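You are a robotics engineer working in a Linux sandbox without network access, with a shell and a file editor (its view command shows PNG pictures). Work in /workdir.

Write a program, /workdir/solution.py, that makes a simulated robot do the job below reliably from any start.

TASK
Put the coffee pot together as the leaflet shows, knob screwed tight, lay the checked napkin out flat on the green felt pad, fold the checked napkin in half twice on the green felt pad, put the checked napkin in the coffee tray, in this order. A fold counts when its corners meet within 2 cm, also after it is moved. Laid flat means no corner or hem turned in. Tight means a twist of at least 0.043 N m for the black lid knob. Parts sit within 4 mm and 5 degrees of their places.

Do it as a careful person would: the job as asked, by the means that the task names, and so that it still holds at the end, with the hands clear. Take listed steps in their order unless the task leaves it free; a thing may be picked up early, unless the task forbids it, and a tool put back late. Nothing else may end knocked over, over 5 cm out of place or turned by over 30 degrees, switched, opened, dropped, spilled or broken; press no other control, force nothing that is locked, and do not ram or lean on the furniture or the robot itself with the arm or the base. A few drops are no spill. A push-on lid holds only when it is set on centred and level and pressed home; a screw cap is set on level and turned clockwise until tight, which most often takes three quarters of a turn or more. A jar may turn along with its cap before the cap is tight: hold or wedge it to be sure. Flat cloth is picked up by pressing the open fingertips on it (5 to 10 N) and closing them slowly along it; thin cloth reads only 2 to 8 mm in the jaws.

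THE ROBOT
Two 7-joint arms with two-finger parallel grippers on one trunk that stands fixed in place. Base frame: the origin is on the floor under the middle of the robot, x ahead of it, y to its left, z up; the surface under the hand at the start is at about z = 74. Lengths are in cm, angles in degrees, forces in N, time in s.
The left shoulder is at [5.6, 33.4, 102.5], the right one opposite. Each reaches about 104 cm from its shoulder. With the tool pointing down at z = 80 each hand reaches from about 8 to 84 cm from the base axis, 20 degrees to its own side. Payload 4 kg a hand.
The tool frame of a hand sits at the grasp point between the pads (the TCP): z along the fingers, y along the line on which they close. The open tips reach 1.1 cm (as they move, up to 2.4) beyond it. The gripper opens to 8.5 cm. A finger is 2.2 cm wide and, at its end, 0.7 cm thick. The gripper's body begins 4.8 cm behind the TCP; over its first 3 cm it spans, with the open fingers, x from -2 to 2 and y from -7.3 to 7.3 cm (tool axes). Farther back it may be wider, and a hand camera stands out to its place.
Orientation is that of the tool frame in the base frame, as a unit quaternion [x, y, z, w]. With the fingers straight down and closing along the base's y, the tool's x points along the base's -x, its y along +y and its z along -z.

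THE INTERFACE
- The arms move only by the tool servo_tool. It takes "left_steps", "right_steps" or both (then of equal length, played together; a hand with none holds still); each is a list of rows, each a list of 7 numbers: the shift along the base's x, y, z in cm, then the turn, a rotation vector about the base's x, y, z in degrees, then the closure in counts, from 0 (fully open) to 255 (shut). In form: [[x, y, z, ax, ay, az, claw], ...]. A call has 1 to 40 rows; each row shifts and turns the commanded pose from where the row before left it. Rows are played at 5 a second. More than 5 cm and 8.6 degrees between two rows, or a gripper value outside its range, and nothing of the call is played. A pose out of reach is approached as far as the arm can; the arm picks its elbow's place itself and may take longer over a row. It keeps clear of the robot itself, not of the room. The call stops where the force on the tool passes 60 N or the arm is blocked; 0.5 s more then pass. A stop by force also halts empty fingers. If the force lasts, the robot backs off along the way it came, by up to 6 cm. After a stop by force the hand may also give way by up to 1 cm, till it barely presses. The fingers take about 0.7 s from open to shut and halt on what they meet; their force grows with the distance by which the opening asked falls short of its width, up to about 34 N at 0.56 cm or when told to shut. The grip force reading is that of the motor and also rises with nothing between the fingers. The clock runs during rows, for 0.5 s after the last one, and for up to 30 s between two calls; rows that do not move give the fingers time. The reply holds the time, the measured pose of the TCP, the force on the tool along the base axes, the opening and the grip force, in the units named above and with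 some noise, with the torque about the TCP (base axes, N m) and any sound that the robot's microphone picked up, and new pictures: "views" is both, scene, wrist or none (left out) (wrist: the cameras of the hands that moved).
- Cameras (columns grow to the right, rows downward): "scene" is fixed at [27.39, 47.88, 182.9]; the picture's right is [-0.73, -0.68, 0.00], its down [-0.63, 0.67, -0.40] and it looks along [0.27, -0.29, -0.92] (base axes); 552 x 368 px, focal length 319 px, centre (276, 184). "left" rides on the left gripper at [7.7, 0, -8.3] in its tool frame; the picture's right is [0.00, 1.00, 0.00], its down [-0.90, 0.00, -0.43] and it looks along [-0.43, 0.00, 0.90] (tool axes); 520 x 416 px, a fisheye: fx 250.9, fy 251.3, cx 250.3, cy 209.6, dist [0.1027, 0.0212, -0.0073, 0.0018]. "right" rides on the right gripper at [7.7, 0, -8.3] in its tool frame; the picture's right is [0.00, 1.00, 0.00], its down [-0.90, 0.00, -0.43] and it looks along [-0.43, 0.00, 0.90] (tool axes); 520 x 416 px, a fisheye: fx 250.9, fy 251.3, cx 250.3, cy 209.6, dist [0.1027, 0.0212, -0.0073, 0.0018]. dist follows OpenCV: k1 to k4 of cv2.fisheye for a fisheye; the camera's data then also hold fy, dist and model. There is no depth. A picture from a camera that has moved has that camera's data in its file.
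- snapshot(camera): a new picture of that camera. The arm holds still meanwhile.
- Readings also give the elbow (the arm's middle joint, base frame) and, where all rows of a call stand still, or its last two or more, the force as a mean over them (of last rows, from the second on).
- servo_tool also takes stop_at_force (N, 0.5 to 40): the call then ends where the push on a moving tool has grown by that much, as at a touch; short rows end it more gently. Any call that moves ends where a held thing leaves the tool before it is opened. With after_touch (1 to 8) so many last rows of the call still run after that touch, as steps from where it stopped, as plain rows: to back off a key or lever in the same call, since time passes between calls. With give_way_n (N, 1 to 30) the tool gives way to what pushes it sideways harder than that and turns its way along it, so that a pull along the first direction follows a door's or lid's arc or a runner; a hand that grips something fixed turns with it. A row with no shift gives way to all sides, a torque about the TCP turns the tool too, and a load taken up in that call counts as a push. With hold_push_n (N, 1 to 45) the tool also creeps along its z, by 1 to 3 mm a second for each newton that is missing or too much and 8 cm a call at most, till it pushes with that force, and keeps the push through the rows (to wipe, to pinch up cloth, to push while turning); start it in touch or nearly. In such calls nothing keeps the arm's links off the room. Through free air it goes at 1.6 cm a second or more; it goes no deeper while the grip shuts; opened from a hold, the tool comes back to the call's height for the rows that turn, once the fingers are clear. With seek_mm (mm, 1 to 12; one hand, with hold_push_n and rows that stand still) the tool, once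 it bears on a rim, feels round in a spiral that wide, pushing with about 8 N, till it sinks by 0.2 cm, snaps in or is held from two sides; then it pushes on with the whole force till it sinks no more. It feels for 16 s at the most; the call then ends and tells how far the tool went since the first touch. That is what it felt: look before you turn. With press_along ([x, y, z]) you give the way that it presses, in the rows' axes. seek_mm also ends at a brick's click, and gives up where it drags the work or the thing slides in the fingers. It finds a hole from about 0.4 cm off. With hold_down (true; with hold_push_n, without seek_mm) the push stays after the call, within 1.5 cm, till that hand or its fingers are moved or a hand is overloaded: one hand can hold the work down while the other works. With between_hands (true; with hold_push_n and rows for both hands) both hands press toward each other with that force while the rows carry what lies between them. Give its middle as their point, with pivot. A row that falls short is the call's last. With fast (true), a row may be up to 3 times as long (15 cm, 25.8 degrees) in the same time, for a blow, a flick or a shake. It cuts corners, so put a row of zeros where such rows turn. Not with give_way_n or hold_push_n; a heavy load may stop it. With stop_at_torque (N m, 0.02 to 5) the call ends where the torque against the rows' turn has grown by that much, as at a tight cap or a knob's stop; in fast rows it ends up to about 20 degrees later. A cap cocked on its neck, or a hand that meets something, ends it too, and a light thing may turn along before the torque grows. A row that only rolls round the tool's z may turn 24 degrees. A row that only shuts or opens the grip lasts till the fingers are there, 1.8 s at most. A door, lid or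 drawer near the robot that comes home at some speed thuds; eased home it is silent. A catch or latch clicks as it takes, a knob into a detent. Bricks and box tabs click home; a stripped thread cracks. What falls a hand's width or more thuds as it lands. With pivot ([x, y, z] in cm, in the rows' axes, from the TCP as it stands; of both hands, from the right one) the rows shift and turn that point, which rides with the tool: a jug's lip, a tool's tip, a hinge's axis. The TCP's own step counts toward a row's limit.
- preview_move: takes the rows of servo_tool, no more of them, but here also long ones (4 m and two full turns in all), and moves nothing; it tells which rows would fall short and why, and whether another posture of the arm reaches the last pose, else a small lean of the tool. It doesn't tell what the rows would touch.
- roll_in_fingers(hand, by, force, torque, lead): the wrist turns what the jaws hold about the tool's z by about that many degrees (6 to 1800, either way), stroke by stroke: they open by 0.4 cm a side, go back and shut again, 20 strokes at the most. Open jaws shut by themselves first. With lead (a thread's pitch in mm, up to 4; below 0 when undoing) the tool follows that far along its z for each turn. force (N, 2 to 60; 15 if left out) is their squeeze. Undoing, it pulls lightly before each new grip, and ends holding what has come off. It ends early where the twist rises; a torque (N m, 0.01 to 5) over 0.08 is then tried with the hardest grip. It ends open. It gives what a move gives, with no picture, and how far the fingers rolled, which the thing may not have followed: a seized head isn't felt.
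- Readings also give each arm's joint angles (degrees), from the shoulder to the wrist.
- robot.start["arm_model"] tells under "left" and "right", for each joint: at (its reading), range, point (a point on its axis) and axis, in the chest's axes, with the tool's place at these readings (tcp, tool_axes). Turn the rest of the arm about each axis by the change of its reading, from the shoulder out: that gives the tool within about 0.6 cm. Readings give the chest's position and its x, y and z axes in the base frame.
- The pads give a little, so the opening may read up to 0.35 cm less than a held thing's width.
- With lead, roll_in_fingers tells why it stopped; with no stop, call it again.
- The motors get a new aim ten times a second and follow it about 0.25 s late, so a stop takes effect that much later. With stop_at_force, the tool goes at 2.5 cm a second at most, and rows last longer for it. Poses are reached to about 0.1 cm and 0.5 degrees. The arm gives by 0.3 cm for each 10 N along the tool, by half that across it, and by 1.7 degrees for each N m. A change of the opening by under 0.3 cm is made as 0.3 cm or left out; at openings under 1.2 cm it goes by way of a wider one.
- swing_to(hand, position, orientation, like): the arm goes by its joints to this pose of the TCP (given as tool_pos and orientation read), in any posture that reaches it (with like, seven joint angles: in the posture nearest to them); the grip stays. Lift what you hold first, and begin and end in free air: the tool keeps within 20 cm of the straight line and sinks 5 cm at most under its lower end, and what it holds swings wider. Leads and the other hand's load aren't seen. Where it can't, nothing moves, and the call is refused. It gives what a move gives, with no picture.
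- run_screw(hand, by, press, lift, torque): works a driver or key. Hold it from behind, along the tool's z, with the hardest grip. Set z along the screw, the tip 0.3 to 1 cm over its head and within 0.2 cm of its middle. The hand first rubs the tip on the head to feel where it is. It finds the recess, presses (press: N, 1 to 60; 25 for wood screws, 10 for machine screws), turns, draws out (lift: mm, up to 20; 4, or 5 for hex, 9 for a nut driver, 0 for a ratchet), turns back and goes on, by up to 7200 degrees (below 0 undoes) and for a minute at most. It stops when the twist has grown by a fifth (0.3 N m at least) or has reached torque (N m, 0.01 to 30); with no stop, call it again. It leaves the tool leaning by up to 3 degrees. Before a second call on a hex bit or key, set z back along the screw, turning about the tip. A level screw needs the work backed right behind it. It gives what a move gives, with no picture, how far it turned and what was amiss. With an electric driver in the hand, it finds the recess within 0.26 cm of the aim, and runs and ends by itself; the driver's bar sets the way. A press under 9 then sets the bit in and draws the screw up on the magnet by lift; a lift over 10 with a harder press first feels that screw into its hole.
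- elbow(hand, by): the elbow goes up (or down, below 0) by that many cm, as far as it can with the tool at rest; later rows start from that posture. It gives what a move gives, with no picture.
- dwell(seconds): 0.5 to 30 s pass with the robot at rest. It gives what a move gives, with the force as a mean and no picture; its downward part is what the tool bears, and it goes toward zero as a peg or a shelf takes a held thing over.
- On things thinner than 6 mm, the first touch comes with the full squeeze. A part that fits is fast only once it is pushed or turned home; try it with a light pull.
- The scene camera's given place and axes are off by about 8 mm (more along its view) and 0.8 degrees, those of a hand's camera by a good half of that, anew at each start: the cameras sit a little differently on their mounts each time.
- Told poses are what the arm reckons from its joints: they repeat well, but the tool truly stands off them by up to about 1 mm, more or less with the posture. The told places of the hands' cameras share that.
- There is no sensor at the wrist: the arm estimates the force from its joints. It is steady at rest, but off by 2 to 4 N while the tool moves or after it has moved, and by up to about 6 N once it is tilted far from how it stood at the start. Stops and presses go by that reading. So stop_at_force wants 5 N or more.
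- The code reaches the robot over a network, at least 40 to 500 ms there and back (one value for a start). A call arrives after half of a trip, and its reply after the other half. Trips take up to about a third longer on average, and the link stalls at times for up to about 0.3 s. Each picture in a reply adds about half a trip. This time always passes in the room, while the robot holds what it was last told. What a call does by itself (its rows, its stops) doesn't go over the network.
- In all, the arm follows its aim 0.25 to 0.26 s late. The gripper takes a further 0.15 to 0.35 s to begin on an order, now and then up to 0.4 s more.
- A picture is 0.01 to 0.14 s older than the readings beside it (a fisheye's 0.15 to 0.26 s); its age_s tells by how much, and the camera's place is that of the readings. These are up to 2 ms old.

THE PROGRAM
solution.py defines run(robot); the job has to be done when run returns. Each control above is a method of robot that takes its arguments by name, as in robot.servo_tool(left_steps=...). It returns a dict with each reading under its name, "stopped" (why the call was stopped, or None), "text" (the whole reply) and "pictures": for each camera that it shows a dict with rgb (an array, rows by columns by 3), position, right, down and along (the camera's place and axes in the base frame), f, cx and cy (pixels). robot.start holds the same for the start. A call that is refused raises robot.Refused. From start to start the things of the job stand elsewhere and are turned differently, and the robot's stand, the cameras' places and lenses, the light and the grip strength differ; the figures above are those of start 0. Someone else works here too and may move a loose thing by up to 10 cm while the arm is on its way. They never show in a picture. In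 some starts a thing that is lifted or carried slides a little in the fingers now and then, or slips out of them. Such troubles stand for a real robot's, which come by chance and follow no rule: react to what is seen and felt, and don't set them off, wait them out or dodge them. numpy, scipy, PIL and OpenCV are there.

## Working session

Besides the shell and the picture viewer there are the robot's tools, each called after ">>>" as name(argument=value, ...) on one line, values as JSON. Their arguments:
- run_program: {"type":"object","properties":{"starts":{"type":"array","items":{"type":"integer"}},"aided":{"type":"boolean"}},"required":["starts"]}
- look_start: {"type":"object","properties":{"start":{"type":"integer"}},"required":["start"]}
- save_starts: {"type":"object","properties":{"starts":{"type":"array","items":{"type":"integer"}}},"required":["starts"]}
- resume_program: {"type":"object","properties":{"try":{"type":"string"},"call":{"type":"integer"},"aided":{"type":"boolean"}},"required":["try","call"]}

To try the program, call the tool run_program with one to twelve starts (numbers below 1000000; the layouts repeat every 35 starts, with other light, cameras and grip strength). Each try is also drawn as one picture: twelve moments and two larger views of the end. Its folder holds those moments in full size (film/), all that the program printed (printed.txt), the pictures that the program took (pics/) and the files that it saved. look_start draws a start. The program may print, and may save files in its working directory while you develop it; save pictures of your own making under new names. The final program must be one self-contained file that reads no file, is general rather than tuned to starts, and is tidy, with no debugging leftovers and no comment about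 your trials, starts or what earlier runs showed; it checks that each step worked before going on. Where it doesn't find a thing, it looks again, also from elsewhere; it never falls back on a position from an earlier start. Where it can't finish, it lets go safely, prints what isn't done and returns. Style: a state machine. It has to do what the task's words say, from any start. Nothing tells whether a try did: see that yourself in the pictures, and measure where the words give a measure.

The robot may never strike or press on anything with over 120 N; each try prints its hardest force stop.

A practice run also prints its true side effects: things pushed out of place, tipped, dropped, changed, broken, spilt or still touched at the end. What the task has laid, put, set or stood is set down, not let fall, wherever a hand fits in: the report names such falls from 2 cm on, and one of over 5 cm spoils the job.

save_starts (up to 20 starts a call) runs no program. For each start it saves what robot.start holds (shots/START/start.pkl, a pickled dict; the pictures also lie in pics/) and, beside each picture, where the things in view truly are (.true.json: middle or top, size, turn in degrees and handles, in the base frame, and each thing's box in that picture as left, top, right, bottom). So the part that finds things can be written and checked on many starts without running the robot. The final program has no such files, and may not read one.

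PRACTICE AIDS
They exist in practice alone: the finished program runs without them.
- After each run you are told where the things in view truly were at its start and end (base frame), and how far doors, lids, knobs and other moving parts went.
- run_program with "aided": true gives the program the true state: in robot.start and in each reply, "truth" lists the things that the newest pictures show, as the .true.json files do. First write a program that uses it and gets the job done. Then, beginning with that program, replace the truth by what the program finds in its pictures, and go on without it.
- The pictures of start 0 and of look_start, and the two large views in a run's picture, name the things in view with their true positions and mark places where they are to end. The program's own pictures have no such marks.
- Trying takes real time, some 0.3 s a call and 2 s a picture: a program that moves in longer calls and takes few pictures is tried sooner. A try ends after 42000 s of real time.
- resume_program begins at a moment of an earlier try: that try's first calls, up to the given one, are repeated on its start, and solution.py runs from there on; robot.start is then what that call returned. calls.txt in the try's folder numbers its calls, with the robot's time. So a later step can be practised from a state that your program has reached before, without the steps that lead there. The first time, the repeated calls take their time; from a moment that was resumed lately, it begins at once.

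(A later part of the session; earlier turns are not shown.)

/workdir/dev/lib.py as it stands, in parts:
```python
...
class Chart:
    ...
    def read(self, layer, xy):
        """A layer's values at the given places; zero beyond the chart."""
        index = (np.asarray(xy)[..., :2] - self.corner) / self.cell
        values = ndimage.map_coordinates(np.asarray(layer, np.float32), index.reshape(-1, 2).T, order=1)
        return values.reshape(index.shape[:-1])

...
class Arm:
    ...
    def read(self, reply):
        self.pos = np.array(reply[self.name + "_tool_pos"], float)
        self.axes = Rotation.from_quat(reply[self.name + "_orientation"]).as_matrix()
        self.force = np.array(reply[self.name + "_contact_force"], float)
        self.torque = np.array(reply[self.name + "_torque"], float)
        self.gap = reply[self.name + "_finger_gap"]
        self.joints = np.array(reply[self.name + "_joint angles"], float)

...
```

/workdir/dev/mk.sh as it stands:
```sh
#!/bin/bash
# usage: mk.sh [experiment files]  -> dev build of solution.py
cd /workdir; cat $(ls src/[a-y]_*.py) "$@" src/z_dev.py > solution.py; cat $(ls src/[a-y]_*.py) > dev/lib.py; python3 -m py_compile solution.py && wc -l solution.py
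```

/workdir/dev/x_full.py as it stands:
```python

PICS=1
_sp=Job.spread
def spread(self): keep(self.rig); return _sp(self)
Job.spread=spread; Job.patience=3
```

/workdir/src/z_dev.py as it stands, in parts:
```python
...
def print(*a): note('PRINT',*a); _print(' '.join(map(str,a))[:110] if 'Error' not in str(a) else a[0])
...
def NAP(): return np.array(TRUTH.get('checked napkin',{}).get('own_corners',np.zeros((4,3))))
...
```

```bash
cd /workdir; cat src/b_view.py src/d_table.py src/e_parts.py
```

```text
# ---------------------------------------------------------------- the hand and its camera

OPEN, SHUT = 8.53, 0.0
CAMERA_AT = np.array([7.7, 0.0, -8.3])
CAMERA_LEAN = 40  # the hand may lean so far with its camera underneath before that nears the table

Goal = namedtuple("Goal", "pos axes gap", defaults=(None, None, None))


def tip_length(gap):
    """How far the fingertips reach beyond the TCP: they swing on links of 5.7 cm."""
    return 2.4 - 5.715 + np.sqrt(5.715 ** 2 - (gap / 2 - 0.62) ** 2)


def box_points(xs, ys, zs, count=3):
    return np.array(list(itertools.product(*(np.linspace(*span, count) for span in (xs, ys, zs)))))


def gripper_solids(gap, count=3):
    """Convex pieces of the gripper as points in the tool frame: body, fingertips, fingers and links."""
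    half, tip = gap / 2, tip_length(gap)
    solids = [box_points((-3.2, 3.2), (-4.0, 4.0), (-12.0, -7.0), count)]
    for side in ([1, 1, 1], [1, -1, 1]):
        knuckle = box_points((-1.5, 1.5), (half, half + 3.0), (tip - 5.8, tip - 4.2), count)
        solids += [side * box_points((-1.1, 1.1), (half, half + 0.8), (tip - 4.0, tip), count),
                   side * np.r_[box_points((-1.1, 1.1), (half, half + 1.4), (tip - 2.5, tip - 1.5), count), knuckle],
                   side * np.r_[box_points((-2.0, 2.0), (0.6, 6.8), (-9.5, -8.0), count), knuckle]]
    return solids


class View:
    """A picture from a hand's fisheye camera, with the correction of that camera's mount."""

    def __init__(self, picture, arm):
        self.rgb = np.ascontiguousarray(picture["rgb"], np.uint8)
        self.focal = np.array([picture["f"], picture["fy"]])
        self.middle = np.array([picture["cx"], picture["cy"]]) - 0.5
        self.lens = np.r_[np.array(picture["dist"])[::-1], 1.0]
        u, _, v = np.linalg.svd(np.c_[picture["right"], picture["down"], picture["along"]])
        self.told = np.array(picture["position"], float), u @ v
        self.tool = Goal(arm.pos, arm.axes, arm.gap)
        self.remount(arm.mount)
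        self.mask_hand(4 if arm.mount.any() else 20)

    def remount(self, mount):
        """mount: shift (cm) and turn (degrees) of the camera from its told place, in its own axes."""
        origin, axes = self.told
        self.origin, self.axes = origin + axes @ mount[:3], axes @ turn(mount[3:])

    def mask_hand(self, margin):
        """Marks the pixels that show the room and not the camera's own gripper."""
        self.free = np.zeros(self.rgb.shape[:2], np.uint8)
        cv2.circle(self.free, tuple(map(int, self.middle)), int(1.17 * self.focal[0]), 1, -1)
        for solid in gripper_solids(self.tool.gap, 4):
            hull = cv2.convexHull(self.project(self.tool.pos + solid @ self.tool.axes.T).astype(np.int32))
            cv2.fillConvexPoly(self.free, hull, 0)
            cv2.polylines(self.free, [hull], True, 0, 2 * margin)

    def project(self, points):
        local = (np.asarray(points, float) - self.origin) @ self.axes
        off_axis = norm(local[..., :2]) + 1e-9
        angle = np.minimum(np.arctan2(off_axis, local[..., 2]), 1.5)
        radius = angle * np.polyval(self.lens, angle ** 2)
        return local[..., :2] * (radius / off_axis)[..., None] * self.focal + self.middle

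    def rays(self, pixels):
        flat = (np.asarray(pixels, float) - self.middle) / self.focal
        angles = np.linspace(0, 1.5, 1500)
        angle = np.interp(norm(flat), angles * np.polyval(self.lens, angles ** 2), angles)
        return np.concatenate([unit(flat) * np.sin(angle)[..., None], np.cos(angle)[..., None]], -1) @ self.axes.T

    def on_plane(self, pixels, z):
        rays = self.rays(pixels)
        return self.origin + rays * ((z - self.origin[2]) / rays[..., 2])[..., None]

    def colours(self, points):
        """The colours at a two-dimensional array of points, and which of them are in sight."""
        pixels = self.project(points).astype(np.float32)
        rgb = cv2.remap(self.rgb.astype(np.float32), pixels, None, cv2.INTER_LINEAR, borderMode=cv2.BORDER_REPLICATE)
        return rgb, cv2.remap(self.free, pixels, None, cv2.INTER_NEAREST) > 0


class Chart:
    """A square raster over the table: rows run along x, columns along y."""

    def __init__(self, centre, half, cell):
        self.cell = cell
        self.corner = np.asarray(centre, float)[:2] - half
        self.xy = self.place(np.moveaxis(np.indices((int(2 * half / cell) + 1,) * 2), 0, -1))

    def place(self, index):
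        return self.corner + np.asarray(index) * self.cell

    def read(self, layer, xy):
        """A layer's values at the given places; zero beyond the chart."""
        index = (np.asarray(xy)[..., :2] - self.corner) / self.cell
        values = ndimage.map_coordinates(np.asarray(layer, np.float32), index.reshape(-1, 2).T, order=1)
        return values.reshape(index.shape[:-1])

    def blur(self, layer, sigma):
        return cv2.GaussianBlur(np.asarray(layer, np.float32), (0, 0), sigma / self.cell)

    def depth(self, mask):
        """How far inside the mask each cell lies."""
        return self.cell * cv2.distanceTransform(mask.astype(np.uint8), cv2.DIST_L2, 5)

    def peak(self, layer):
        index = np.unravel_index(np.argmax(layer), layer.shape)
        return self.place(index), float(layer[index])


def lightness(rgb):
    return np.log(rgb.mean(-1) + 15)


def blueness(rgb):
    return (rgb[..., 2] - rgb[..., 0]) / (rgb[..., 2] + rgb[..., 0] + 30)


def greenness(rgb):
    return (rgb[..., 1] - np.maximum(rgb[..., 0], rgb[..., 2] * 0.9)) / (rgb[..., 1] + 20)


def redness(rgb):
    return (rgb[..., 0] + rgb[..., 2] - 2 * rgb[..., 1]) / (rgb.sum(-1) + 45)


def yellowness(rgb):
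    return (rgb[..., 1] - rgb[..., 2]) / (rgb[..., 1] + rgb[..., 2] + 30)


def largest(mask):
    labels, count = ndimage.label(mask)
    return labels == 1 + np.argmax(np.bincount(labels.ravel(), minlength=2)[1:]) if count else mask


def falling_edges(view, points, outward, reach, feature, least):
    """Pixels where the feature drops most along short lines through the points, and which lines have one."""
    offsets = np.linspace(-reach, reach, 41)
    rgb, seen = view.colours(points[:, None] + offsets[:, None] * outward[:, None])
    pixel = norm(points.mean(0) - view.origin) / view.focal[0]
    sigma = max(0.8 * pixel / (offsets[1] - offsets[0]), 0.7)
    drop = -2.5 * sigma * ndimage.gaussian_filter1d(feature(rgb), sigma, axis=1, order=1, mode="nearest")
    best = np.argmax(drop[:, 1:-1], 1) + 1
    before, top, after = (drop[np.arange(len(best)), best + k] for k in (-1, 0, 1))
    fine = best + np.clip(0.5 * (after - before) / np.maximum(2 * top - before - after, 1e-9), -1, 1)
    found = seen.all(1) & (top > least) & (top >= before) & (top >= after)
    return view.project(points + np.interp(fine, range(41), offsets)[:, None] * outward), found


# ---------------------------------------------------------------- the pad and the tray

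class Rectangle(namedtuple("Rectangle", "centre yaw size")):
    """An upright rectangle on the table; size is along yaw and across it."""

    @classmethod
    def around(cls, xy):
        centre, size, yaw = cv2.minAreaRect(np.asarray(xy, np.float32))
        swapped = round((yaw - wrap(yaw, 90)) / 90) % 2
        return cls(np.array(centre), wrap(yaw, 90), np.array(size[::-1] if swapped else size))

    @property
    def axes(self):
        return heading(np.array([self.yaw, self.yaw + 90]))

    def place(self, local):
        return self.centre + np.asarray(local) @ self.axes

    @property
    def corners(self):
        return self.place(self.size / 2 * np.array([[-1, -1], [1, -1], [1, 1], [-1, 1]]))

    def beyond(self, xy):
        """How far places lie outside; negative inside."""
        return (np.abs((np.asarray(xy)[..., :2] - self.centre) @ self.axes.T) - self.size / 2).max(-1)

    def sides(self, count):
        """Points along the four sides, and the outward direction at each."""
        normals = np.repeat(heading(np.arange(4) * 90), count, 0)
        along = np.tile(np.linspace(-0.88, 0.88, count), 4)[:, None] * normals[:, ::-1]
        return self.place((normals + along) * self.size / 2), normals @ self.axes


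def find_pad(view):
    """The green patch on the table, roughly, or None."""
    chart = Chart(view.on_plane(view.middle, PAD_TOP), 60, 0.4)
    rgb, seen = view.colours(at(chart.xy, PAD_TOP))
    green = largest(chart.depth(seen & (chart.blur(greenness(rgb), 0.4) > 0.1)) > 1.0)
    if green.sum() * chart.cell ** 2 < 300:
        return None
    return Rectangle.around(chart.xy[chart.depth(~green) < 1.0])


def calibrate(views, pad):
    """Fits a camera's mount and the pad to the pad's edges as seen with the hand turned several ways.

    Returns the mount, the pad and the typical misfit.
    """
    def rectangle(state):
        return Rectangle(state[6:8], state[8], state[9:])

    def misfit(state, edges):
        gaps = []
        for view, pixels in zip(views, edges):
            view.remount(state[:6])
            gaps.append(rectangle(state).beyond(view.on_plane(pixels, PAD_TOP)))
        return np.concatenate(gaps + [0.1 * state[:6]])

    state = np.r_[np.zeros(6), pad.centre, pad.yaw, pad.size]
    for reach in (2.0, 1.0, 0.7):
        points, outward = rectangle(state).sides(40)
        edges = []
        for view in views:
            view.remount(state[:6])
            pixels, found = falling_edges(view, at(points, PAD_TOP), at(outward, 0), reach,
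                                          lambda rgb: rgb[..., 1] - rgb[..., 0], 6)
            beside, _ = view.colours(at(points[:, None] + outward[:, None] * [[-reach], [reach]], PAD_TOP))
            edges.append(pixels[found & (greenness(beside[:, 0]) > 0.08) & (blueness(beside[:, 1]) < 0.1)])
        fit = least_squares(misfit, state, args=(edges,), loss="cauchy", f_scale=reach / 8)
        state = fit.x
    return state[:6], rectangle(state), np.median(np.abs(fit.fun)) if len(fit.fun) > 150 else np.inf


TRAY_SIZE, TRAY_RIM, TRAY_FLOOR = np.array([22.5, 21.0]), TABLE + 3.0, TABLE + 0.5


def find_tray(view, centre, pad, within=30, least=0.9):
    """The tray, known by its light, narrow rim around wood yellower than the table; None if it is not in sight."""
    chart = Chart(centre, 36, 0.2)
    rgb, seen = view.colours(at(chart.xy, TRAY_RIM))
    seen &= (pad.beyond(chart.xy) > 0) & (chart.blur(yellowness(rgb), 0.3) > np.percentile(yellowness(rgb)[seen], 75) / 2)
    light = lightness(rgb)
    ridge = seen * np.tanh((chart.blur(light, 0.15) - chart.blur(light, 0.7)) / 0.06)
    yellow = seen * np.tanh((yellowness(rgb) - np.median(yellowness(rgb)[seen])) / 0.05)
    best, best_value = None, 0.0
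    for yaw in range(-90, 90, 2):
        beyond = Rectangle(np.zeros(2), yaw, TRAY_SIZE).beyond(Chart((0, 0), 16, chart.cell).xy)
        rim, floor = np.abs(beyond + 0.3) < 0.25, beyond < 0
        match = cv2.filter2D(ridge, -1, rim / rim.sum()) + cv2.filter2D(yellow, -1, floor / floor.sum() / 2)
        place, value = chart.peak(match * (norm(chart.xy - centre) < within))
        if value > best_value:
            best, best_value = Rectangle(place, yaw, TRAY_SIZE), value
    note("tray", best, best_value)
    return best if best_value > least else None


# ---------------------------------------------------------------- the parts of the pot

def paleness(rgb):
    return 0.15 * lightness(rgb) - blueness(rgb)


def darkness(rgb):
    return -0.3 * lightness(rgb)


def coolness(rgb):
    """White enamel and bare metal are less warm than the wood and mostly lighter, but neither blue nor green."""
    return 0.5 * lightness(rgb) - 3 * np.abs(blueness(rgb) - 0.15) - 3 * np.maximum(greenness(rgb) - 0.12, 0)


def greyness(rgb):
    """Marks the least warm part of a patch: the knob with its gleam, but not its shadow."""
    warmth = 0.57 * (rgb[..., 0] + rgb[..., 1]) - rgb[..., 2]
    grey, ground = np.percentile(warmth, [6, 50])
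    return np.tanh(2.8 - 6.5 * (warmth - grey) / (ground - grey + 1))


# All parts are round. Each is known by one circle, across which a feature of the colour drops outward.
# A sighting counts from the quality least on.
Ring = namedtuple("Ring", "radius height feature least")
# The jaws, open by gap, take a part at this radius and this deep below its top, and then read width.
Grasp = namedtuple("Grasp", "radius depth gap width")
# seat is the height of the part's foot over the table once it is in place.
Part = namedtuple("Part", "name radius height seat ring grasp")

POT = Part("pot", 5.5, 12.0, 0.0, Ring(4.2, 12.0, paleness, 0.2), Grasp(4.4, 2.0, 3.0, 0.5))
CHAMBER = Part("filter chamber", 4.6, 8.0, 10.6, Ring(4.12, 8.0, paleness, 0.2), Grasp(4.25, 2.2, 3.0, 0.5))
TAMPER = Part("tamper", 3.3, 5.5, 11.0, Ring(3.3, 0.15, coolness, 0.3), Grasp(0.0, 1.5, 3.2, 1.6))
SIEVE = Part("water sieve", 4.6, 1.9, 17.0, Ring(4.6, 1.9, coolness, 0.3), Grasp(4.0, 1.3, 3.2, 1.1))
LID = Part("lid", 4.6, 3.1, 18.0, Ring(4.6, 1.2, blueness, 0.22), Grasp(0.0, 0.55, 2.5, 0.55))
KNOB = Part("knob", 1.3, 2.3, 20.5, Ring(1.3, 1.6, darkness, 0.17), Grasp(0.0, 1.3, 4.5, 2.55))
# Within the chamber, the tamper shows by its bright head and by the dark gap around its disc.
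TAMPER_HEAD = TAMPER._replace(ring=Ring(0.78, 5.5, lightness, 0.3))
TAMPER_DISC = TAMPER._replace(ring=Ring(3.3, 0.15, lightness, 0.25))
# An upturned knob shows its thread.
KNOB_HOLE = KNOB._replace(ring=Ring(0.3, 2.3, darkness, 0.45))
LEAFLET = (CHAMBER, TAMPER, SIEVE, LID, KNOB)
THREAD = 0.3  # how far the knob sinks as it is screwed on
STROKE = 220  # how far the wrist turns it at a time

# Two parts can come to rest at other tilts than upright. Their profiles list height, radius and whether
# the feature shows from there on.
Figure = namedtuple("Figure", "feature least tilts profile")
FIGURES = {
    CHAMBER: Figure(blueness, 0.7, (60, 92), [(0, 3.8, 1), (1.4, 3.9, 1), (1.41, 4.6, 1), (2.0, 4.45, 1), (5.9, 4.45, 0),
                                              (6.5, 4.45, 1), (7.98, 4.45, 1), (7.99, 4.12, 0), (8.0, 4.12, 0)]),
    KNOB: Figure(greyness, 0.8, (0, 90), [(0, 0.93, 1), (0.4, 0.88, 1), (1.2, 1.27, 1), (1.9, 1.27, 1), (2.3, 0.95, 1)]),
}

Sighting = namedtuple("Sighting", "foot axis quality")


def ring_map(view, chart, ring, foot_z):
    """For each place: how well the ring fits there (up to 1), and how much of it is in sight."""
    rgb, seen = view.colours(at(chart.xy, foot_z + ring.height))
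    slope = np.stack(np.gradient(chart.blur(ring.feature(rgb), 0.12), chart.cell), -1)
    slope *= (seen / (norm(slope) + 0.15))[..., None]
    reach = int(ring.radius / chart.cell) + 3
    offsets = chart.cell * (np.moveaxis(np.indices((2 * reach + 1,) * 2), 0, -1) - reach)
    inset = 0.18 if ring.feature is paleness else 0.0  # blurring spreads a thin rim inward
    band = np.exp(-0.5 * ((norm(offsets) - ring.radius + inset) / 0.12) ** 2)
    band /= band.sum()
    fit = -sum(cv2.filter2D(slope[..., k], -1, band * unit(offsets)[..., k]) for k in range(2))
    return fit, cv2.filter2D(seen.astype(np.float32), -1, band)


def face_fits(view, chart, part, foot_z):
    """For each place: whether what lies within the part's ring has the part's colour (0 to 1)."""
    rgb, _ = view.colours(at(chart.xy, foot_z + part.ring.height))
    blue = chart.blur(blueness(rgb) > 0.17, part.ring.radius / 2)
    if part is LID:
        return np.clip(2 * blue, 0, 1)
    fits = np.clip(1.5 - 2.5 * blue, 0, 1)
    if part is KNOB:
        light = lightness(rgb)
        fits *= np.clip((chart.blur(light, 2.5) - chart.blur(light, 0.6)) / 0.3, 0, 1)
    return fits


def fit_ring(view, ring, foot, axis=UP, loose=False):
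    """Refines where a part stands; if loose, also its height and tilt. Quality is the share of the ring that fits."""
    def pose(state):
        return foot + ring.height * axis + state[:3], unit(axis + at(state[3:], 0))

    def misfit(state, rays):
        centre, normal = pose(state)
        hits = view.origin + rays * ((centre - view.origin) @ normal / (rays @ normal))[:, None]
        return np.r_[norm(hits - centre) - ring.radius, stiffness * state]

    stiffness = np.array([0.03, 0.03, 0.03, 0.3, 0.3] if loose else [0.01, 0.01, 30, 300, 300])
    state, quality = np.zeros(5), 0.0
    tolerance = max(0.12, 1.3 * norm(foot + ring.height * axis - view.origin) / view.focal[0])
    for reach in (4 * tolerance, 2.5 * tolerance):
        centre, normal = pose(state)
        outward = unit(np.cross(at(heading(np.arange(0, 360, 4)), 0), normal))
        points = centre + ring.radius * outward
        pixels, found = falling_edges(view, points, outward, reach, ring.feature, 0.04)
        if found.sum() < 15:
            return Sighting(foot, axis, 0.0)
        fit = least_squares(misfit, state, args=(view.rays(pixels[found]),), loss="soft_l1", f_scale=0.03)
        state = fit.x
        quality = (np.abs(fit.fun[:-5]) < tolerance).sum() / max(view.colours(points[None])[1].sum(), 30)
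    centre, normal = pose(state)
    return Sighting(centre - ring.height * normal, normal, quality)


def vacant(chart, part, centre, half, others):
    """The places within half of centre where the part is clear of others, given as (part, foot)."""
    apart = [norm(chart.xy - foot[:2]) > other.radius + part.radius - 1 for other, foot in others]
    return np.all([(np.abs(chart.xy - centre[:2]) <= half).all(-1), *apart], 0)


def find_part(views, part, centre, half, foot_z=TABLE, others=()):
    """The best sighting of the upright part, within half of centre and clear of others."""
    chart = Chart(centre, np.max(half) + part.ring.radius + 1, 0.15)
    total, weights = 0.0, []
    for view in views:
        fit, seen = ring_map(view, chart, part.ring, foot_z)
        steepness = np.clip(-unit(at(chart.xy, foot_z + part.ring.height) - view.origin)[..., 2], 0, 1) ** 2
        total = total + steepness * fit * face_fits(view, chart, part, foot_z)
        weights.append(steepness * seen)
    score = total / np.maximum(sum(weights), 0.6) * vacant(chart, part, centre, half, others)
    sightings = []
    for _ in range(4):
        place, value = chart.peak(score)
        score *= norm(chart.xy - place) > 1
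        view = views[np.argmax([chart.read(weight, place) for weight in weights])]
        sighting = fit_ring(view, part.ring, at(place, foot_z))
        sightings.append(sighting._replace(quality=sighting.quality * value))
    return max(sightings, key=lambda sighting: sighting.quality)


def sag_of(view, part, foot):
    """How far below the given place of its foot the part is seen."""
    ring, sags = part.ring, np.arange(-1.2, 2.0, 0.03)
    outward = at(heading(np.arange(0, 360, 5)), 0)
    centres = foot + (ring.height - sags)[:, None, None] * UP
    (inner, seen), (outer, seen_too) = (view.colours(centres + (ring.radius + out) * outward) for out in (-0.1, 0.1))
    drop = np.tanh((ring.feature(inner) - ring.feature(outer)) / 0.3) * (seen & seen_too)
    return sags[np.argmax(drop.sum(1) / np.maximum((seen & seen_too).sum(1), 15))]


def sketch(view, chart, level, profile, foot, axis):
    """What a part that stands so would look like on a chart of the view at that level."""
    picture = np.zeros(chart.xy.shape[:2], np.float32)
    circle = at(heading(np.arange(0, 360, 15)), 0) @ np.linalg.svd([axis])[2][::-1]
    rings = [view.on_plane(view.project(foot + height * axis + radius * circle), level) for height, radius, _ in profile]
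    cells = np.int32(16 * (np.array(rings)[..., 1::-1] - chart.corner[::-1]) / chart.cell)
    heights = np.array(profile)[:, 0]
    for k in np.argsort(-np.abs(heights[1:] + heights[:-1] - 2 * (view.origin - foot) @ axis)):
        cv2.fillConvexPoly(picture, cv2.convexHull(cells[k:k + 2].reshape(-1, 2)), profile[k][2], shift=4)
    return picture


def find_stance(view, part, near):
    """The best sighting of the part, upright or fallen over, around a place on the ground."""
    figure, level, cell = FIGURES[part], near[2] + part.radius, part.radius / 25
    for _ in range(2):
        patch, places, whole = (Chart(near, half * cell, cell) for half in (40.1, 20.1, 60.2))
        picture = np.float32(figure.feature(view.colours(at(whole.xy, level))[0]))
        sightings = []
        for tilt in figure.tilts:
            for way in range(0, 360, 4) if tilt % 180 else [0]:
                axis = at(heading(tilt)[1] * heading(way), heading(tilt)[0])
                rise = max(radius * heading(tilt)[1] - height * axis[2] for height, radius, _ in figure.profile)
                foot = at(near - part.height / 2 * axis, near[2] + rise)
                template = patch.blur(sketch(view, patch, level, figure.profile, foot, axis), 0.1)
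                place, quality = places.peak(cv2.matchTemplate(picture, template, cv2.TM_CCOEFF_NORMED))
                sightings.append(Sighting(foot + at(place - near[:2], 0), axis, quality))
        best = max(sightings, key=lambda sighting: sighting.quality)
        near = at(best.foot + part.height / 2 * best.axis, near[2])
    note("stance", part.name, near, best.axis, best.quality, np.array([max(s.quality for s in sightings if abs(s.axis[2] - heading(t)[0]) < .01) for t in figure.tilts]), max(s.quality for s in sightings if s.axis @ best.axis < .8))
    return best


def least_blue(views, points):
    """The blueness at the points in the view that shows least of it: only what is really there is blue in all."""
    looks = [view.colours(points) for view in views]
    return np.nan_to_num(np.min([np.where(seen, blueness(rgb), np.inf) for rgb, seen in looks], 0), posinf=0)


def find_blue_body(views, centre, half, others):
    """The likeliest place for the chamber on its side, within half of centre and clear of others."""
    chart = Chart(centre, np.max(half), 0.4)
    blue = chart.blur(least_blue(views, at(chart.xy, TABLE + CHAMBER.radius)) > 0.17, 2)
    return at(chart.peak(blue * vacant(chart, CHAMBER, centre, half, others))[0], TABLE)


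def spout_line(views, foot):
    """The direction in which the pot's spout and handle stand out."""
    directions = heading(np.arange(0, 360, 5))
    blue = least_blue(views, at(foot[:2] + directions[:, None] * np.arange(6.5, 9.1, 0.5)[:, None], foot[2] + 9))
    return directions[np.argmax(blue.mean(1).reshape(2, -1).sum(0))]
```

```bash
cd /workdir; ls runs/102_start152; cat > dev/fin.py <<'E'
"""builds the final program from src (dev calls stripped) -> dev/final.py"""
import glob,re,sys,ast
out=[]
for f in sorted(glob.glob('/workdir/src/[a-y]_*.py')):
    for l in open(f).read().splitlines():
        if re.match(r'\s*(note|report|both|watch|shot)\(',l) or re.match(r'\s*if not turned: note\(',l) or re.match(r'\s*c = NAP\(\)',l): continue
        out.append(l)
t='\n'.join(out)+'\n'
ast.parse(t)
assert not re.search(r'\b(note|report|both|watch|shot|NAP|err)\(|TRUTH',t)
open('/workdir/dev/final.py','w').write(t); print(len(out),'lines; longest',max(map(len,out)))
E
python3 dev/fin.py; python3 -m pyflakes dev/final.py 2>&1 | head; cat dev/t_as.py dev/t_sm.py dev/lg.sh
```

```text
calls.txt
film
film.png
log.pkl
log.txt
pics
printed.txt
solution.py
2065 lines; longest 143
python3.13: No module named pyflakes
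import re,sys,glob
for p in sys.argv[1:]:
  for f in sorted(glob.glob(f'/workdir/runs/{p}*/log.txt'),key=lambda s:int(s.split('start')[1].split('/')[0])):
    o=[];on=False
    for l in open(f):
        if 'STATE assemble' in l: on=True
        if 'STATE spread' in l: o.append('DONE'); break
        if not on: continue
        if m:=re.search(r'STATE (survey|draw_pot|set_aside|screw|stand_up|fetch_out|turn_over|withdraw)',l): o.append(m[1][:4].upper())
        if m:=re.search(r'\] gripped (?:\w+ )?([a-z]+) ',l): o.append(m[1][:4])
        if (m:=re.search(r'\] slid ([-\d.]+)',l)) and float(m[1])>.3 and o[-1] in('cham','siev'): o.append('slid'+m[1][:3])
        if (m:=re.search(r'\] held .*\[(.*)\]',l)) and float(m[1].split()[3])>2: o.append('tilt'+m[1].split()[3])
        if (m:=re.search(r'\] short ([-\d.]+)',l)) and float(m[1])>.25: o.append('sh'+m[1][:3])
        if (m:=re.search(r'\] risen ([\d.]+) ([\d.]+)',l)): o.append(f'r{m[1][1:]}/{m[2][1:]}')
        if m:=re.search(r"TOPPLED.*'tilt': (\d+)",l): o.append('TOP'+m[1])
        if '] atop' in l: o.append('NOTIN')
        if 'left the tool' in l and 'PRINT' not in l: o.append('SLIP@%.0f'%(eval(re.search(r'\|l (\[.*?\])',l)[1])[2]-74))
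        elif m:=re.search(r'PRINT (.*)',l): o.append('<'+(m[1][:50] if 'not where' not in m[1] else 'moved')+'>')
    print(f.split('/')[-2].replace('_start','/').ljust(8),' '.join(o))
import sys,re,glob,numpy as np
np.set_printoptions(precision=1,suppress=True,linewidth=200,floatmode='fixed',sign=' ')
def A(m): return np.array([float(x) for x in re.findall(r'-?\d+\.?\d*',m)])
def C(l): return A(re.findall(r'\[\[.*?\]\]',l)[-1]).reshape(-1,3)
def order(c):
    d=c[:,:2]-c[:,:2].mean(0); return c[np.argsort((np.degrees(np.arctan2(d[:,1],d[:,0]))+180)%360)]
for d in sorted(sum([glob.glob('../runs/%s_start*'%r) for r in sys.argv[1:]],[]),key=lambda s:(s.split('_')[0],int(s.split('start')[1]))):
    L=[l for l in open(d+'/log.txt') if re.search(r'\] (CLOTH|STATE (smooth|square_up|lay_by|fold )|PRINT lay)',l)]
    s=''
    for k,l in enumerate(L):
        if 'PRINT' in l: s+='x'
        elif 'CLOTH' in l:
            o=float(l.split('open ')[1].split()[0]); m=A(re.findall(r'\[[^\[\]|]*\]',l)[1])
            s+=' ' if o<.93 else ' (%s)'%','.join('%.0f%s'%(10*x,'^' if z>75.2 else '') for x,z in zip(m,order(C(l))[:,2]))
        else: s+={'smooth':'S','square_up':'Q','lay_by_one':'1','lay_by_two':'2','fold':'OK'}[l.split()[2]]
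        if 'smooth' in l and k+1<len(L) and 'CLOTH' in L[k+1]: s+='%.0f'%np.linalg.norm((C(L[k+1])-C(L[k-1])).mean(0))
    print(d[8:].replace('_start','/').ljust(7),s)
#!/bin/bash
# compact log: lg.sh run [width]
grep -v ' pic ' /workdir/runs/$1/log.txt -h | sed -e 's/servo_tool//; s/ q\[[^]]*\]//g; s/|[0-9]*\] */] /; s/, /,/g; s/  */ /g' -e "s/'//g" | cut -c1-${2:-200}
```

```bash
cd /workdir; sed -i 's/^PICS=1/PICS=0/; s/; Job.patience=3//' dev/x_full.py; dev/mk.sh dev/x_full.py
```

```text
2177 solution.py
```

>>> run_program(starts=[158,159,175,176,177,178,179,180,181,182,183,184], aided=true)

```text
start 158: the program ran to its end; ended at 1270 s after 453 calls; force stops 0; side effects: none; picture: runs/103_start158/film.png
truly, at the start (base frame, cm): blue enamel pot middle [71.5, 40.7, 80.0], turned 17.0 degrees; filter chamber middle [75.7, 61.2, 78.0], turned -126.0 degrees; coffee tamper middle [38.7, 58.3, 76.7], turned 105.0 degrees; water sieve middle [52.5, 56.2, 74.9], turned -135.0 degrees; enamel lid middle [45.9, 38.2, 75.5], turned -34.0 degrees; black lid knob middle [62.3, 62.1, 75.1], turned -148.0 degrees; checked napkin middle [51.1, -16.0, 75.8], its own corners [[46.0, -4.3, 74.4], [42.3, -10.6, 74.5], [58.5, -19.0, 74.1], [57.2, -12.3, 74.1]], 25% lying open; green felt pad top [58.0, 15.3, 74.4], turned -90.0 degrees; coffee tray top [83.0, -19.7, 74.5], turned -115.0 degrees
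truly, at the end (base frame, cm): blue enamel pot middle [71.5, 40.6, 80.0], turned 18.0 degrees; filter chamber middle [71.9, 40.7, 88.6], turned -62.0 degrees; water sieve middle [71.9, 40.6, 91.9], turned -178.0 degrees; enamel lid middle [72.0, 40.7, 93.5], turned 138.0 degrees; black lid knob middle [72.0, 40.7, 95.7], turned 115.0 degrees; checked napkin middle [84.4, -19.8, 74.8], its own corners [[92.9, -14.5, 74.7], [92.8, -14.2, 74.8], [92.7, -15.4, 74.9], [93.1, -14.4, 74.6]], 26% lying open; green felt pad top [58.0, 15.3, 74.4], turned -90.0 degrees; coffee tray top [83.0, -19.7, 74.5], turned -115.0 degrees
pick: the lid is not where it was
lay_by_two: the fingers do not hold the cloth
recover: no clear way for the right hand

start 159: the program ran to its end; ended at 1236 s after 470 calls; force stops 0; side effects: none; picture: runs/103_start159/film.png
truly, at the start (base frame, cm): blue enamel pot middle [71.3, 37.1, 80.0], turned 5.0 degrees; filter chamber middle [74.3, 50.6, 78.0], turned -101.0 degrees; coffee tamper middle [41.0, 57.2, 76.7], turned 55.0 degrees; water sieve middle [48.2, 42.4, 74.9], turned 158.0 degrees; enamel lid middle [68.7, 66.0, 75.5], turned -87.0 degrees; black lid knob middle [58.2, 49.2, 75.1], turned 119.0 degrees; checked napkin middle [48.9, -19.9, 75.5], its own corners [[40.8, -10.1, 74.1], [38.7, -20.4, 74.3], [56.4, -21.4, 74.1], [49.0, -15.1, 74.4]], 23% lying open; green felt pad top [58.0, 10.3, 74.4], turned -90.0 degrees; coffee tray top [83.3, -21.7, 74.5], turned -62.0 degrees
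truly, at the end (base frame, cm): blue enamel pot middle [71.3, 37.1, 80.0], turned 4.0 degrees; filter chamber middle [71.6, 37.3, 88.6], turned -113.0 degrees; water sieve middle [71.5, 37.3, 91.9], turned 95.0 degrees; enamel lid middle [71.5, 37.4, 93.5], turned 62.0 degrees; black lid knob middle [71.5, 37.4, 95.7], turned 30.0 degrees; checked napkin middle [83.0, -21.2, 74.8], its own corners [[87.4, -12.2, 75.2], [87.4, -12.1, 75.1], [87.3, -11.9, 75.0], [87.6, -12.7, 75.3]], 26% lying open; green felt pad top [58.0, 10.3, 74.4], turned -90.0 degrees; coffee tray top [83.3, -21.7, 74.5], turned -62.0 degrees
lay_by_two: the fingers do not hold the cloth
the corners of the fold do not meet

start 175: the program ran to its end; ended at 3661 s after 1183 calls; force stops 0; side effects: none; picture: runs/103_start175/film.png
truly, at the start (base frame, cm): blue enamel pot middle [68.5, 41.0, 80.0], turned 4.0 degrees; filter chamber middle [67.9, 66.3, 78.0], turned -10.0 degrees; coffee tamper middle [57.4, 54.8, 76.7], turned -101.0 degrees; water sieve middle [46.2, 59.4, 74.9], turned 87.0 degrees; enamel lid middle [40.1, 39.5, 75.5], turned -43.0 degrees; black lid knob middle [46.9, 68.3, 75.1], turned 116.0 degrees; checked napkin middle [49.2, -12.9, 75.8], its own corners [[43.3, -4.1, 74.1], [40.6, -12.7, 74.6], [50.3, -15.0, 79.6], [51.6, -5.1, 74.1]], 20% lying open; green felt pad top [58.0, 15.3, 74.4], turned -90.0 degrees; coffee tray top [84.9, -15.4, 74.5], turned -112.0 degrees
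truly, at the end (base frame, cm): blue enamel pot middle [68.5, 41.0, 80.0], turned 4.0 degrees; filter chamber middle [68.9, 41.0, 88.6], turned -40.0 degrees; water sieve middle [69.0, 41.0, 91.9], turned -92.0 degrees; enamel lid middle [69.0, 40.9, 93.5], turned 127.0 degrees; black lid knob middle [69.0, 40.9, 95.7], turned 6.0 degrees; checked napkin middle [86.0, -15.4, 74.8], its own corners [[94.4, -9.7, 74.6], [93.3, -10.9, 75.6], [93.8, -9.9, 76.3], [94.3, -10.0, 74.8]], 26% lying open; green felt pad top [58.0, 15.3, 74.4], turned -90.0 degrees; coffee tray top [84.9, -15.4, 74.5], turned -112.0 degrees
lay_by_two: the fingers do not hold the cloth
the corners of the fold do not meet
the corners of the fold do not meet
lay_by_two: the move fell short
the napkin does not lie as it should after 2 folds
lay_by_two: the fingers do not hold the cloth
the corners of the fold do not meet

start 176: the program ran to its end; ended at 1731 s after 605 calls; force stops 0; side effects: none; picture: runs/103_start176/film.png
truly, at the start (base frame, cm): blue enamel pot middle [65.6, 41.9, 80.0], turned -3.0 degrees; filter chamber middle [72.8, 59.4, 78.0], turned 3.0 degrees; coffee tamper middle [58.7, 53.6, 76.7], turned -78.0 degrees; water sieve middle [44.7, 63.5, 74.9], turned 30.0 degrees; enamel lid middle [44.8, 42.1, 75.5], turned -172.0 degrees; black lid knob middle [55.6, 72.8, 75.1], turned -65.0 degrees; checked napkin middle [49.9, -21.1, 75.7], its own corners [[43.6, -12.6, 74.4], [40.6, -18.7, 75.1], [61.1, -23.3, 74.1], [53.5, -15.2, 74.1]], 23% lying open; green felt pad top [58.0, 15.3, 74.4], turned -90.0 degrees; coffee tray top [83.2, -15.6, 74.5], turned -86.0 degrees
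truly, at the end (base frame, cm): blue enamel pot middle [65.6, 42.0, 80.0], turned -3.0 degrees; filter chamber middle [65.9, 42.0, 88.6], turned 4.0 degrees; enamel lid middle [66.0, 41.9, 93.5], turned -41.0 degrees; black lid knob middle [66.0, 41.9, 95.7], turned -171.0 degrees; checked napkin middle [83.3, -15.6, 74.7], its own corners [[89.3, -7.1, 74.6], [89.2, -6.8, 74.6], [88.0, -6.8, 75.1], [88.4, -7.6, 75.7]], 26% lying open; green felt pad top [58.0, 15.3, 74.4], turned -90.0 degrees; coffee tray top [83.2, -15.6, 74.5], turned -86.0 degrees
offer: stopped in row 10 (left hand): the held thing left the tool; the commanded pose is now the measured one
the napkin does not lie as it should after 1 folds
lay_by_two: the fingers do not hold the cloth
lay_by_two: the fingers do not hold the cloth
the napkin does not lie as it should after 1 folds
the napkin does not lie as it should after 0 folds

start 177: the program ran to its end; ended at 934 s after 377 calls; force stops 0; side effects: none; picture: runs/103_start177/film.png
truly, at the start (base frame, cm): blue enamel pot middle [73.8, 36.0, 80.0], turned 4.0 degrees; filter chamber middle [73.4, 59.9, 78.0], turned 114.0 degrees; coffee tamper middle [58.1, 40.0, 76.7], turned -81.0 degrees; water sieve middle [55.2, 61.4, 74.9], turned -57.0 degrees; enamel lid middle [46.5, 34.7, 75.5], turned 156.0 degrees; black lid knob middle [70.5, 48.4, 75.1], turned -158.0 degrees; checked napkin middle [56.4, -25.2, 75.9], its own corners [[50.4, -14.8, 74.1], [46.7, -23.6, 74.9], [62.7, -26.1, 75.9], [57.3, -21.1, 74.4]], 20% lying open; green felt pad top [63.0, 10.3, 74.4], turned -90.0 degrees; coffee tray top [82.4, -24.2, 74.5], turned -65.0 degrees
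truly, at the end (base frame, cm): blue enamel pot middle [71.9, 35.3, 80.0], turned 4.0 degrees; filter chamber middle [72.1, 35.4, 88.6], turned 116.0 degrees; water sieve middle [72.3, 35.4, 91.9], turned -110.0 degrees; enamel lid middle [72.2, 35.3, 93.5], turned -26.0 degrees; black lid knob middle [72.2, 35.3, 95.7], turned 57.0 degrees; checked napkin middle [82.4, -24.2, 74.7], its own corners [[87.5, -15.6, 75.4], [87.3, -15.4, 75.5], [87.8, -15.4, 74.9], [87.4, -15.3, 74.9]], 26% lying open; green felt pad top [63.0, 10.3, 74.4], turned -90.0 degrees; coffee tray top [82.4, -24.2, 74.5], turned -65.0 degrees
lay_by_two: the fingers do not hold the cloth

start 178: the program ran to its end; ended at 2351 s after 863 calls; force stops 0; side effects: none; picture: runs/103_start178/film.png
truly, at the start (base frame, cm): blue enamel pot middle [65.5, 25.6, 80.0], turned 5.0 degrees; filter chamber middle [74.2, 49.6, 78.0], turned -169.0 degrees; coffee tamper middle [51.0, 38.2, 76.7], turned -113.0 degrees; water sieve middle [55.7, 50.9, 74.9], turned -74.0 degrees; enamel lid middle [47.4, 23.9, 75.5], turned 102.0 degrees; black lid knob middle [43.2, 39.4, 75.1], turned 148.0 degrees; checked napkin middle [47.8, -29.4, 75.9], its own corners [[45.2, -19.9, 74.1], [38.5, -26.3, 74.2], [52.6, -30.5, 77.5], [50.9, -24.6, 74.7]], 19% lying open; green felt pad top [58.0, 0.3, 74.4], turned -90.0 degrees; coffee tray top [77.7, -37.0, 74.5], turned -113.0 degrees
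truly, at the end (base frame, cm): blue enamel pot middle [65.5, 25.6, 80.0], turned 5.0 degrees; filter chamber middle [65.8, 25.5, 88.6], turned 167.0 degrees; water sieve middle [65.9, 25.4, 91.9], turned -178.0 degrees; enamel lid middle [65.9, 25.3, 93.5], turned 38.0 degrees; black lid knob middle [65.9, 25.3, 95.7], turned 52.0 degrees; checked napkin middle [57.0, -2.0, 74.5], its own corners [[41.6, -17.9, 74.5], [72.6, -17.0, 75.1], [71.8, 12.7, 76.4], [41.8, 13.7, 74.5]], 99% lying open; green felt pad top [58.0, 0.3, 74.4], turned -90.0 degrees; coffee tray top [77.7, -37.0, 74.5], turned -113.0 degrees; coffee tray middle [77.7, -37.0, 75.5], turned -113.0 degrees
lay_by_two: the fingers do not hold the cloth
lay_by_two: the fingers do not hold the cloth
lay_by_two: the fingers do not hold the cloth
lay_by_two: the move fell short
lay_by_two: the fingers do not hold the cloth
the corners of the fold do not meet
lay_by_two: the move fell short
lay_by_two: the fingers do not hold the cloth
grip_end: the fingers do not hold the cloth
grip_end: the fingers do not hold the cloth
grip_end: the fingers do not hold the cloth
grip_end: the fingers do not hold the cloth
grip_end: the fingers do not hold the cloth
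grip_end: the fingers do not hold the cloth
grip_end: the fingers do not hold the cloth
grip_end: the fingers do not hold the cloth
Not done: folding the napkin twice; putting the napkin in the tray.

start 179: the program ran to its end; ended at 653 s after 297 calls; force stops 0; side effects: none; picture: runs/103_start179/film.png
truly, at the start (base frame, cm): blue enamel pot middle [62.9, 25.7, 80.0], turned 3.0 degrees; filter chamber middle [74.4, 39.5, 78.0], turned -179.0 degrees; coffee tamper middle [64.3, 53.5, 76.7], turned -34.0 degrees; water sieve middle [44.0, 41.1, 74.9], turned 82.0 degrees; enamel lid middle [44.2, 28.9, 75.5], turned -4.0 degrees; black lid knob middle [60.3, 38.9, 75.1], turned -51.0 degrees; checked napkin middle [48.8, -38.3, 75.7], its own corners [[39.8, -28.1, 77.2], [38.9, -34.6, 75.0], [57.0, -41.7, 74.1], [51.0, -33.8, 74.7]], 25% lying open; green felt pad top [58.0, 0.3, 74.4], turned -90.0 degrees; coffee tray top [80.2, -31.1, 74.5], turned -54.0 degrees
truly, at the end (base frame, cm): blue enamel pot middle [62.4, 25.3, 80.0], turned 10.0 degrees; filter chamber middle [62.7, 25.2, 88.6], turned 177.0 degrees; water sieve middle [44.1, 46.0, 74.9], turned -11.0 degrees; enamel lid middle [44.2, 28.9, 75.5], turned -4.0 degrees; black lid knob middle [60.3, 38.9, 75.1], turned -51.0 degrees; checked napkin middle [48.8, -38.3, 75.7], its own corners [[39.8, -28.1, 77.2], [38.9, -34.6, 75.0], [57.0, -41.7, 74.1], [51.0, -33.8, 74.7]], 25% lying open; green felt pad top [58.0, 0.3, 74.4], turned -90.0 degrees; coffee tray top [80.2, -31.1, 74.5], turned -54.0 degrees
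Not done: putting the coffee pot together; laying the napkin out flat; folding the napkin twice; putting the n

start 180: the program ran to its end; ended at 1223 s after 474 calls; force stops 0; side effects: none; picture: runs/103_start180/film.png
truly, at the start (base frame, cm): blue enamel pot middle [67.5, 29.8, 80.0], turned 24.0 degrees; filter chamber middle [75.0, 46.5, 78.0], turned 94.0 degrees; coffee tamper middle [61.5, 45.4, 76.7], turned 124.0 degrees; water sieve middle [51.8, 60.1, 74.9], turned -166.0 degrees; enamel lid middle [47.2, 35.0, 75.5], turned -18.0 degrees; black lid knob middle [51.9, 47.5, 75.1], turned -37.0 degrees; checked napkin middle [56.9, -21.4, 75.5], its own corners [[49.5, -11.1, 74.5], [47.5, -18.6, 75.4], [66.1, -27.6, 74.1], [58.1, -14.6, 75.8]], 24% lying open; green felt pad top [63.0, 5.3, 74.4], turned -90.0 degrees; coffee tray top [89.7, -28.6, 74.5], turned -68.0 degrees
truly, at the end (base frame, cm): blue enamel pot middle [67.5, 29.9, 80.0], turned 24.0 degrees; filter chamber middle [67.8, 29.9, 88.6], turned 77.0 degrees; enamel lid middle [67.8, 29.7, 93.5], turned 149.0 degrees; black lid knob middle [67.8, 29.7, 95.7], turned -127.0 degrees; checked napkin middle [90.0, -29.0, 74.8], its own corners [[93.8, -20.2, 75.6], [94.3, -19.6, 75.1], [94.8, -19.6, 75.2], [94.3, -19.8, 74.9]], 26% lying open; green felt pad top [63.0, 5.3, 74.4], turned -90.0 degrees; coffee tray top [89.7, -28.6, 74.5], turned -68.0 degrees
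offer: stopped in row 5 (left hand): the held thing left the tool; the commanded pose is now the measured one
lay_by_two: the move fell short
lay_by_two: the fingers do not hold the cloth

start 181: the program ran to its end; ended at 967 s after 376 calls; force stops 0; side effects: none; picture: runs/103_start181/film.png
truly, at the start (base frame, cm): blue enamel pot middle [65.7, 30.9, 80.0], turned -23.0 degrees; filter chamber middle [64.2, 56.2, 78.0], turned -9.0 degrees; coffee tamper middle [59.9, 45.7, 76.7], turned 90.0 degrees; water sieve middle [45.4, 42.1, 74.9], turned -94.0 degrees; enamel lid middle [45.1, 28.4, 75.5], turned -84.0 degrees; black lid knob middle [46.5, 54.9, 75.1], turned 83.0 degrees; checked napkin middle [48.2, -25.6, 76.1], its own corners [[44.6, -15.5, 74.1], [42.4, -24.4, 76.1], [49.9, -27.5, 78.4], [50.7, -18.9, 75.2]], 19% lying open; green felt pad top [58.0, 5.3, 74.4], turned -90.0 degrees; coffee tray top [82.0, -27.7, 74.5], turned -59.0 degrees
truly, at the end (base frame, cm): blue enamel pot middle [65.7, 30.9, 80.0], turned -23.0 degrees; filter chamber middle [66.0, 30.6, 88.6], turned -35.0 degrees; water sieve middle [65.9, 30.6, 91.9], turned 77.0 degrees; enamel lid middle [65.9, 30.6, 93.5], turned 142.0 degrees; black lid knob middle [65.9, 30.6, 95.7], turned 19.0 degrees; checked napkin middle [81.4, -27.2, 74.8], its own corners [[86.4, -18.1, 74.6], [86.7, -18.3, 74.9], [86.7, -18.9, 75.1], [86.2, -18.0, 74.6]], 26% lying open; green felt pad top [58.0, 5.3, 74.4], turned -90.0 degrees; coffee tray top [82.0, -27.7, 74.5], turned -59.0 degrees
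offer: stopped in row 9 (left hand): the held thing left the tool; the commanded pose is now the measured one
pick: the tamper is not where it was

start 182: the program ran to its end; ended at 1230 s after 584 calls; force stops 0; side effects: none; picture: runs/103_start182/film.png
truly, at the start (base frame, cm): blue enamel pot middle [68.4, 40.0, 80.0], turned -3.0 degrees; filter chamber middle [67.9, 52.7, 78.0], turned -81.0 degrees; coffee tamper middle [50.1, 54.6, 76.7], turned 36.0 degrees; water sieve middle [50.0, 67.5, 74.9], turned 104.0 degrees; enamel lid middle [46.3, 39.4, 75.5], turned -94.0 degrees; black lid knob middle [62.7, 63.2, 75.1], turned 28.0 degrees; checked napkin middle [48.9, -18.4, 76.1], its own corners [[41.9, -8.6, 74.1], [40.3, -19.7, 74.1], [50.7, -18.5, 80.0], [50.6, -11.0, 74.1]], 20% lying open; green felt pad top [58.0, 15.3, 74.4], turned -90.0 degrees; coffee tray top [75.4, -18.1, 74.5], turned -87.0 degrees; leaflet middle [91.1, 34.0, 87.3], turned -91.0 degrees
truly, at the end (base frame, cm): blue enamel pot middle [68.4, 40.0, 80.0], turned -3.0 degrees; filter chamber middle [68.7, 39.8, 88.6], turned -94.0 degrees; enamel lid middle [68.7, 39.8, 93.5], turned 123.0 degrees; black lid knob middle [68.7, 39.8, 95.7], turned -63.0 degrees; checked napkin middle [63.0, 20.1, 74.5], its own corners [[48.3, 36.0, 74.1], [46.9, 5.8, 74.8], [77.2, 3.4, 74.7], [78.3, 33.6, 74.9]], 98% lying open; green felt pad top [58.0, 15.3, 74.4], turned -90.0 degrees; coffee tray top [75.4, -18.1, 74.5], turned -87.0 degrees; coffee tray middle [75.4, -18.1, 75.5], turned -87.0 degrees
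square_up: no clear way for the left hand
square_up: no clear way for the left hand
square_up: no clear way for the left hand
square_up: no clear way for the left hand
square_up: no clear way for the left hand
square_up: no clear way for the left hand
square_up: no clear way for the left hand
square_up: no clear way for the left hand
square_up: no clear way for the left hand
square_up: no clear way for the left hand
square_up: no clear way for the left hand
square_up: no clear way for the left hand
square_up: no clear way for the left hand
square_up: no clear way for the left hand
square_up: no clear way for the left hand
square_up: no clear way for the left hand
square_up: no clear way for the left hand
square_up: no clear way for the left hand
square_up: no clear way for the left hand
square_up: no clear way for the left hand
square_up: no clear way for the left hand
square_up: no clear way for the left hand
square_up: no clear way for the left hand
square_up: no clear way for the left hand
square_up: no clear way for the left hand
square_up: no clear way for the left hand
square_up: no clear way for the left hand
square_up: no clear way for the left hand
square_up: no clear way for the left hand
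square_up: no clear way for the left hand
Not done: laying the napkin out flat; folding the napkin twice; putting the napkin in the tray.

start 183: the program ran to its end; ended at 2095 s after 738 calls; force stops 0; side effects: none; picture: runs/103_start183/film.png
truly, at the start (base frame, cm): blue enamel pot middle [70.8, 23.2, 80.0], turned 0.0 degrees; filter chamber middle [67.5, 35.0, 78.0], turned -90.0 degrees; coffee tamper middle [74.7, 47.2, 76.7], turned 142.0 degrees; water sieve middle [50.7, 42.6, 74.9], turned 95.0 degrees; enamel lid middle [52.0, 21.6, 75.5], turned -84.0 degrees; black lid knob middle [51.5, 30.7, 75.1], turned 150.0 degrees; checked napkin middle [51.8, -40.8, 75.6], its own corners [[45.0, -32.5, 74.1], [41.5, -40.5, 75.0], [62.3, -44.3, 74.2], [52.2, -35.5, 74.8]], 23% lying open; green felt pad top [58.0, -4.7, 74.4], turned -90.0 degrees; coffee tray top [87.5, -28.6, 74.5], turned -118.0 degrees
truly, at the end (base frame, cm): blue enamel pot middle [70.8, 23.2, 80.0], turned 0.0 degrees; filter chamber middle [71.1, 23.1, 88.6], turned -103.0 degrees; enamel lid middle [71.0, 23.0, 93.5], turned 114.0 degrees; black lid knob middle [71.0, 23.0, 95.7], turned 66.0 degrees; checked napkin middle [58.4, -5.5, 74.6], its own corners [[47.6, 7.8, 78.3], [73.4, 9.5, 76.0], [73.1, -20.4, 76.3], [43.0, -19.8, 75.1]], 94% lying open; green felt pad top [58.0, -4.7, 74.4], turned -90.0 degrees; coffee tray top [87.5, -28.6, 74.5], turned -118.0 degrees
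offer: stopped in row 8 (left hand): the held thing left the tool; the commanded pose is now the measured one
Not done: laying the napkin out flat; folding the napkin twice; putting the napkin in the tray.

start 184: the program ran to its end; ended at 3444 s after 1085 calls; force stops 0; side effects: none; picture: runs/103_start184/film.png
truly, at the start (base frame, cm): blue enamel pot middle [65.2, 29.8, 80.0], turned 15.0 degrees; filter chamber middle [67.0, 51.6, 78.0], turned 1.0 degrees; coffee tamper middle [55.9, 44.4, 76.7], turned -82.0 degrees; water sieve middle [53.6, 57.3, 74.9], turned 31.0 degrees; enamel lid middle [43.4, 31.3, 75.5], turned -128.0 degrees; black lid knob middle [47.9, 42.5, 75.1], turned -133.0 degrees; checked napkin middle [49.0, -24.4, 76.2], its own corners [[44.4, -15.5, 74.1], [39.8, -23.6, 75.0], [56.9, -28.3, 74.5], [50.9, -19.0, 74.2]], 18% lying open; green felt pad top [58.0, 5.3, 74.4], turned -90.0 degrees; coffee tray top [76.8, -27.1, 74.5], turned -92.0 degrees; coffee tray middle [76.8, -27.1, 75.5], turned -92.0 degrees
truly, at the end (base frame, cm): blue enamel pot middle [65.1, 30.1, 80.0], turned 18.0 degrees; filter chamber middle [65.3, 30.1, 88.6], turned -46.0 degrees; water sieve middle [65.4, 30.0, 91.9], turned -5.0 degrees; enamel lid middle [65.3, 30.1, 93.5], turned 29.0 degrees; black lid knob middle [65.3, 30.1, 95.7], turned 141.0 degrees; checked napkin middle [77.8, -27.6, 74.9], its own corners [[84.8, -21.3, 75.1], [85.1, -21.5, 75.7], [85.4, -20.9, 75.6], [85.1, -21.4, 74.9]], 26% lying open; green felt pad top [58.0, 5.3, 74.4], turned -90.0 degrees; coffee tray top [77.6, -28.5, 74.5], turned -91.0 degrees; coffee tray middle [77.6, -28.5, 75.5], turned -91.0 degrees
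lay_by_two: the fingers do not hold the cloth
lay_by_two: the fingers do not hold the cloth
lay_by_two: the fingers do not hold the cloth
lay_by_two: no clear way for the left hand
lay_by_two: the fingers do not hold the cloth
lay_by_two: the move fell short
the corners of the fold do not meet
lay_by_two: the fingers do not hold the cloth
lay_by_two: the fingers do not hold the cloth
the napkin does not lie as it should after 1 folds
lay_by_two: the fingers do not hold the cloth
lay_by_two: the fingers do not hold the cloth
lay_by_two: the move fell short
```

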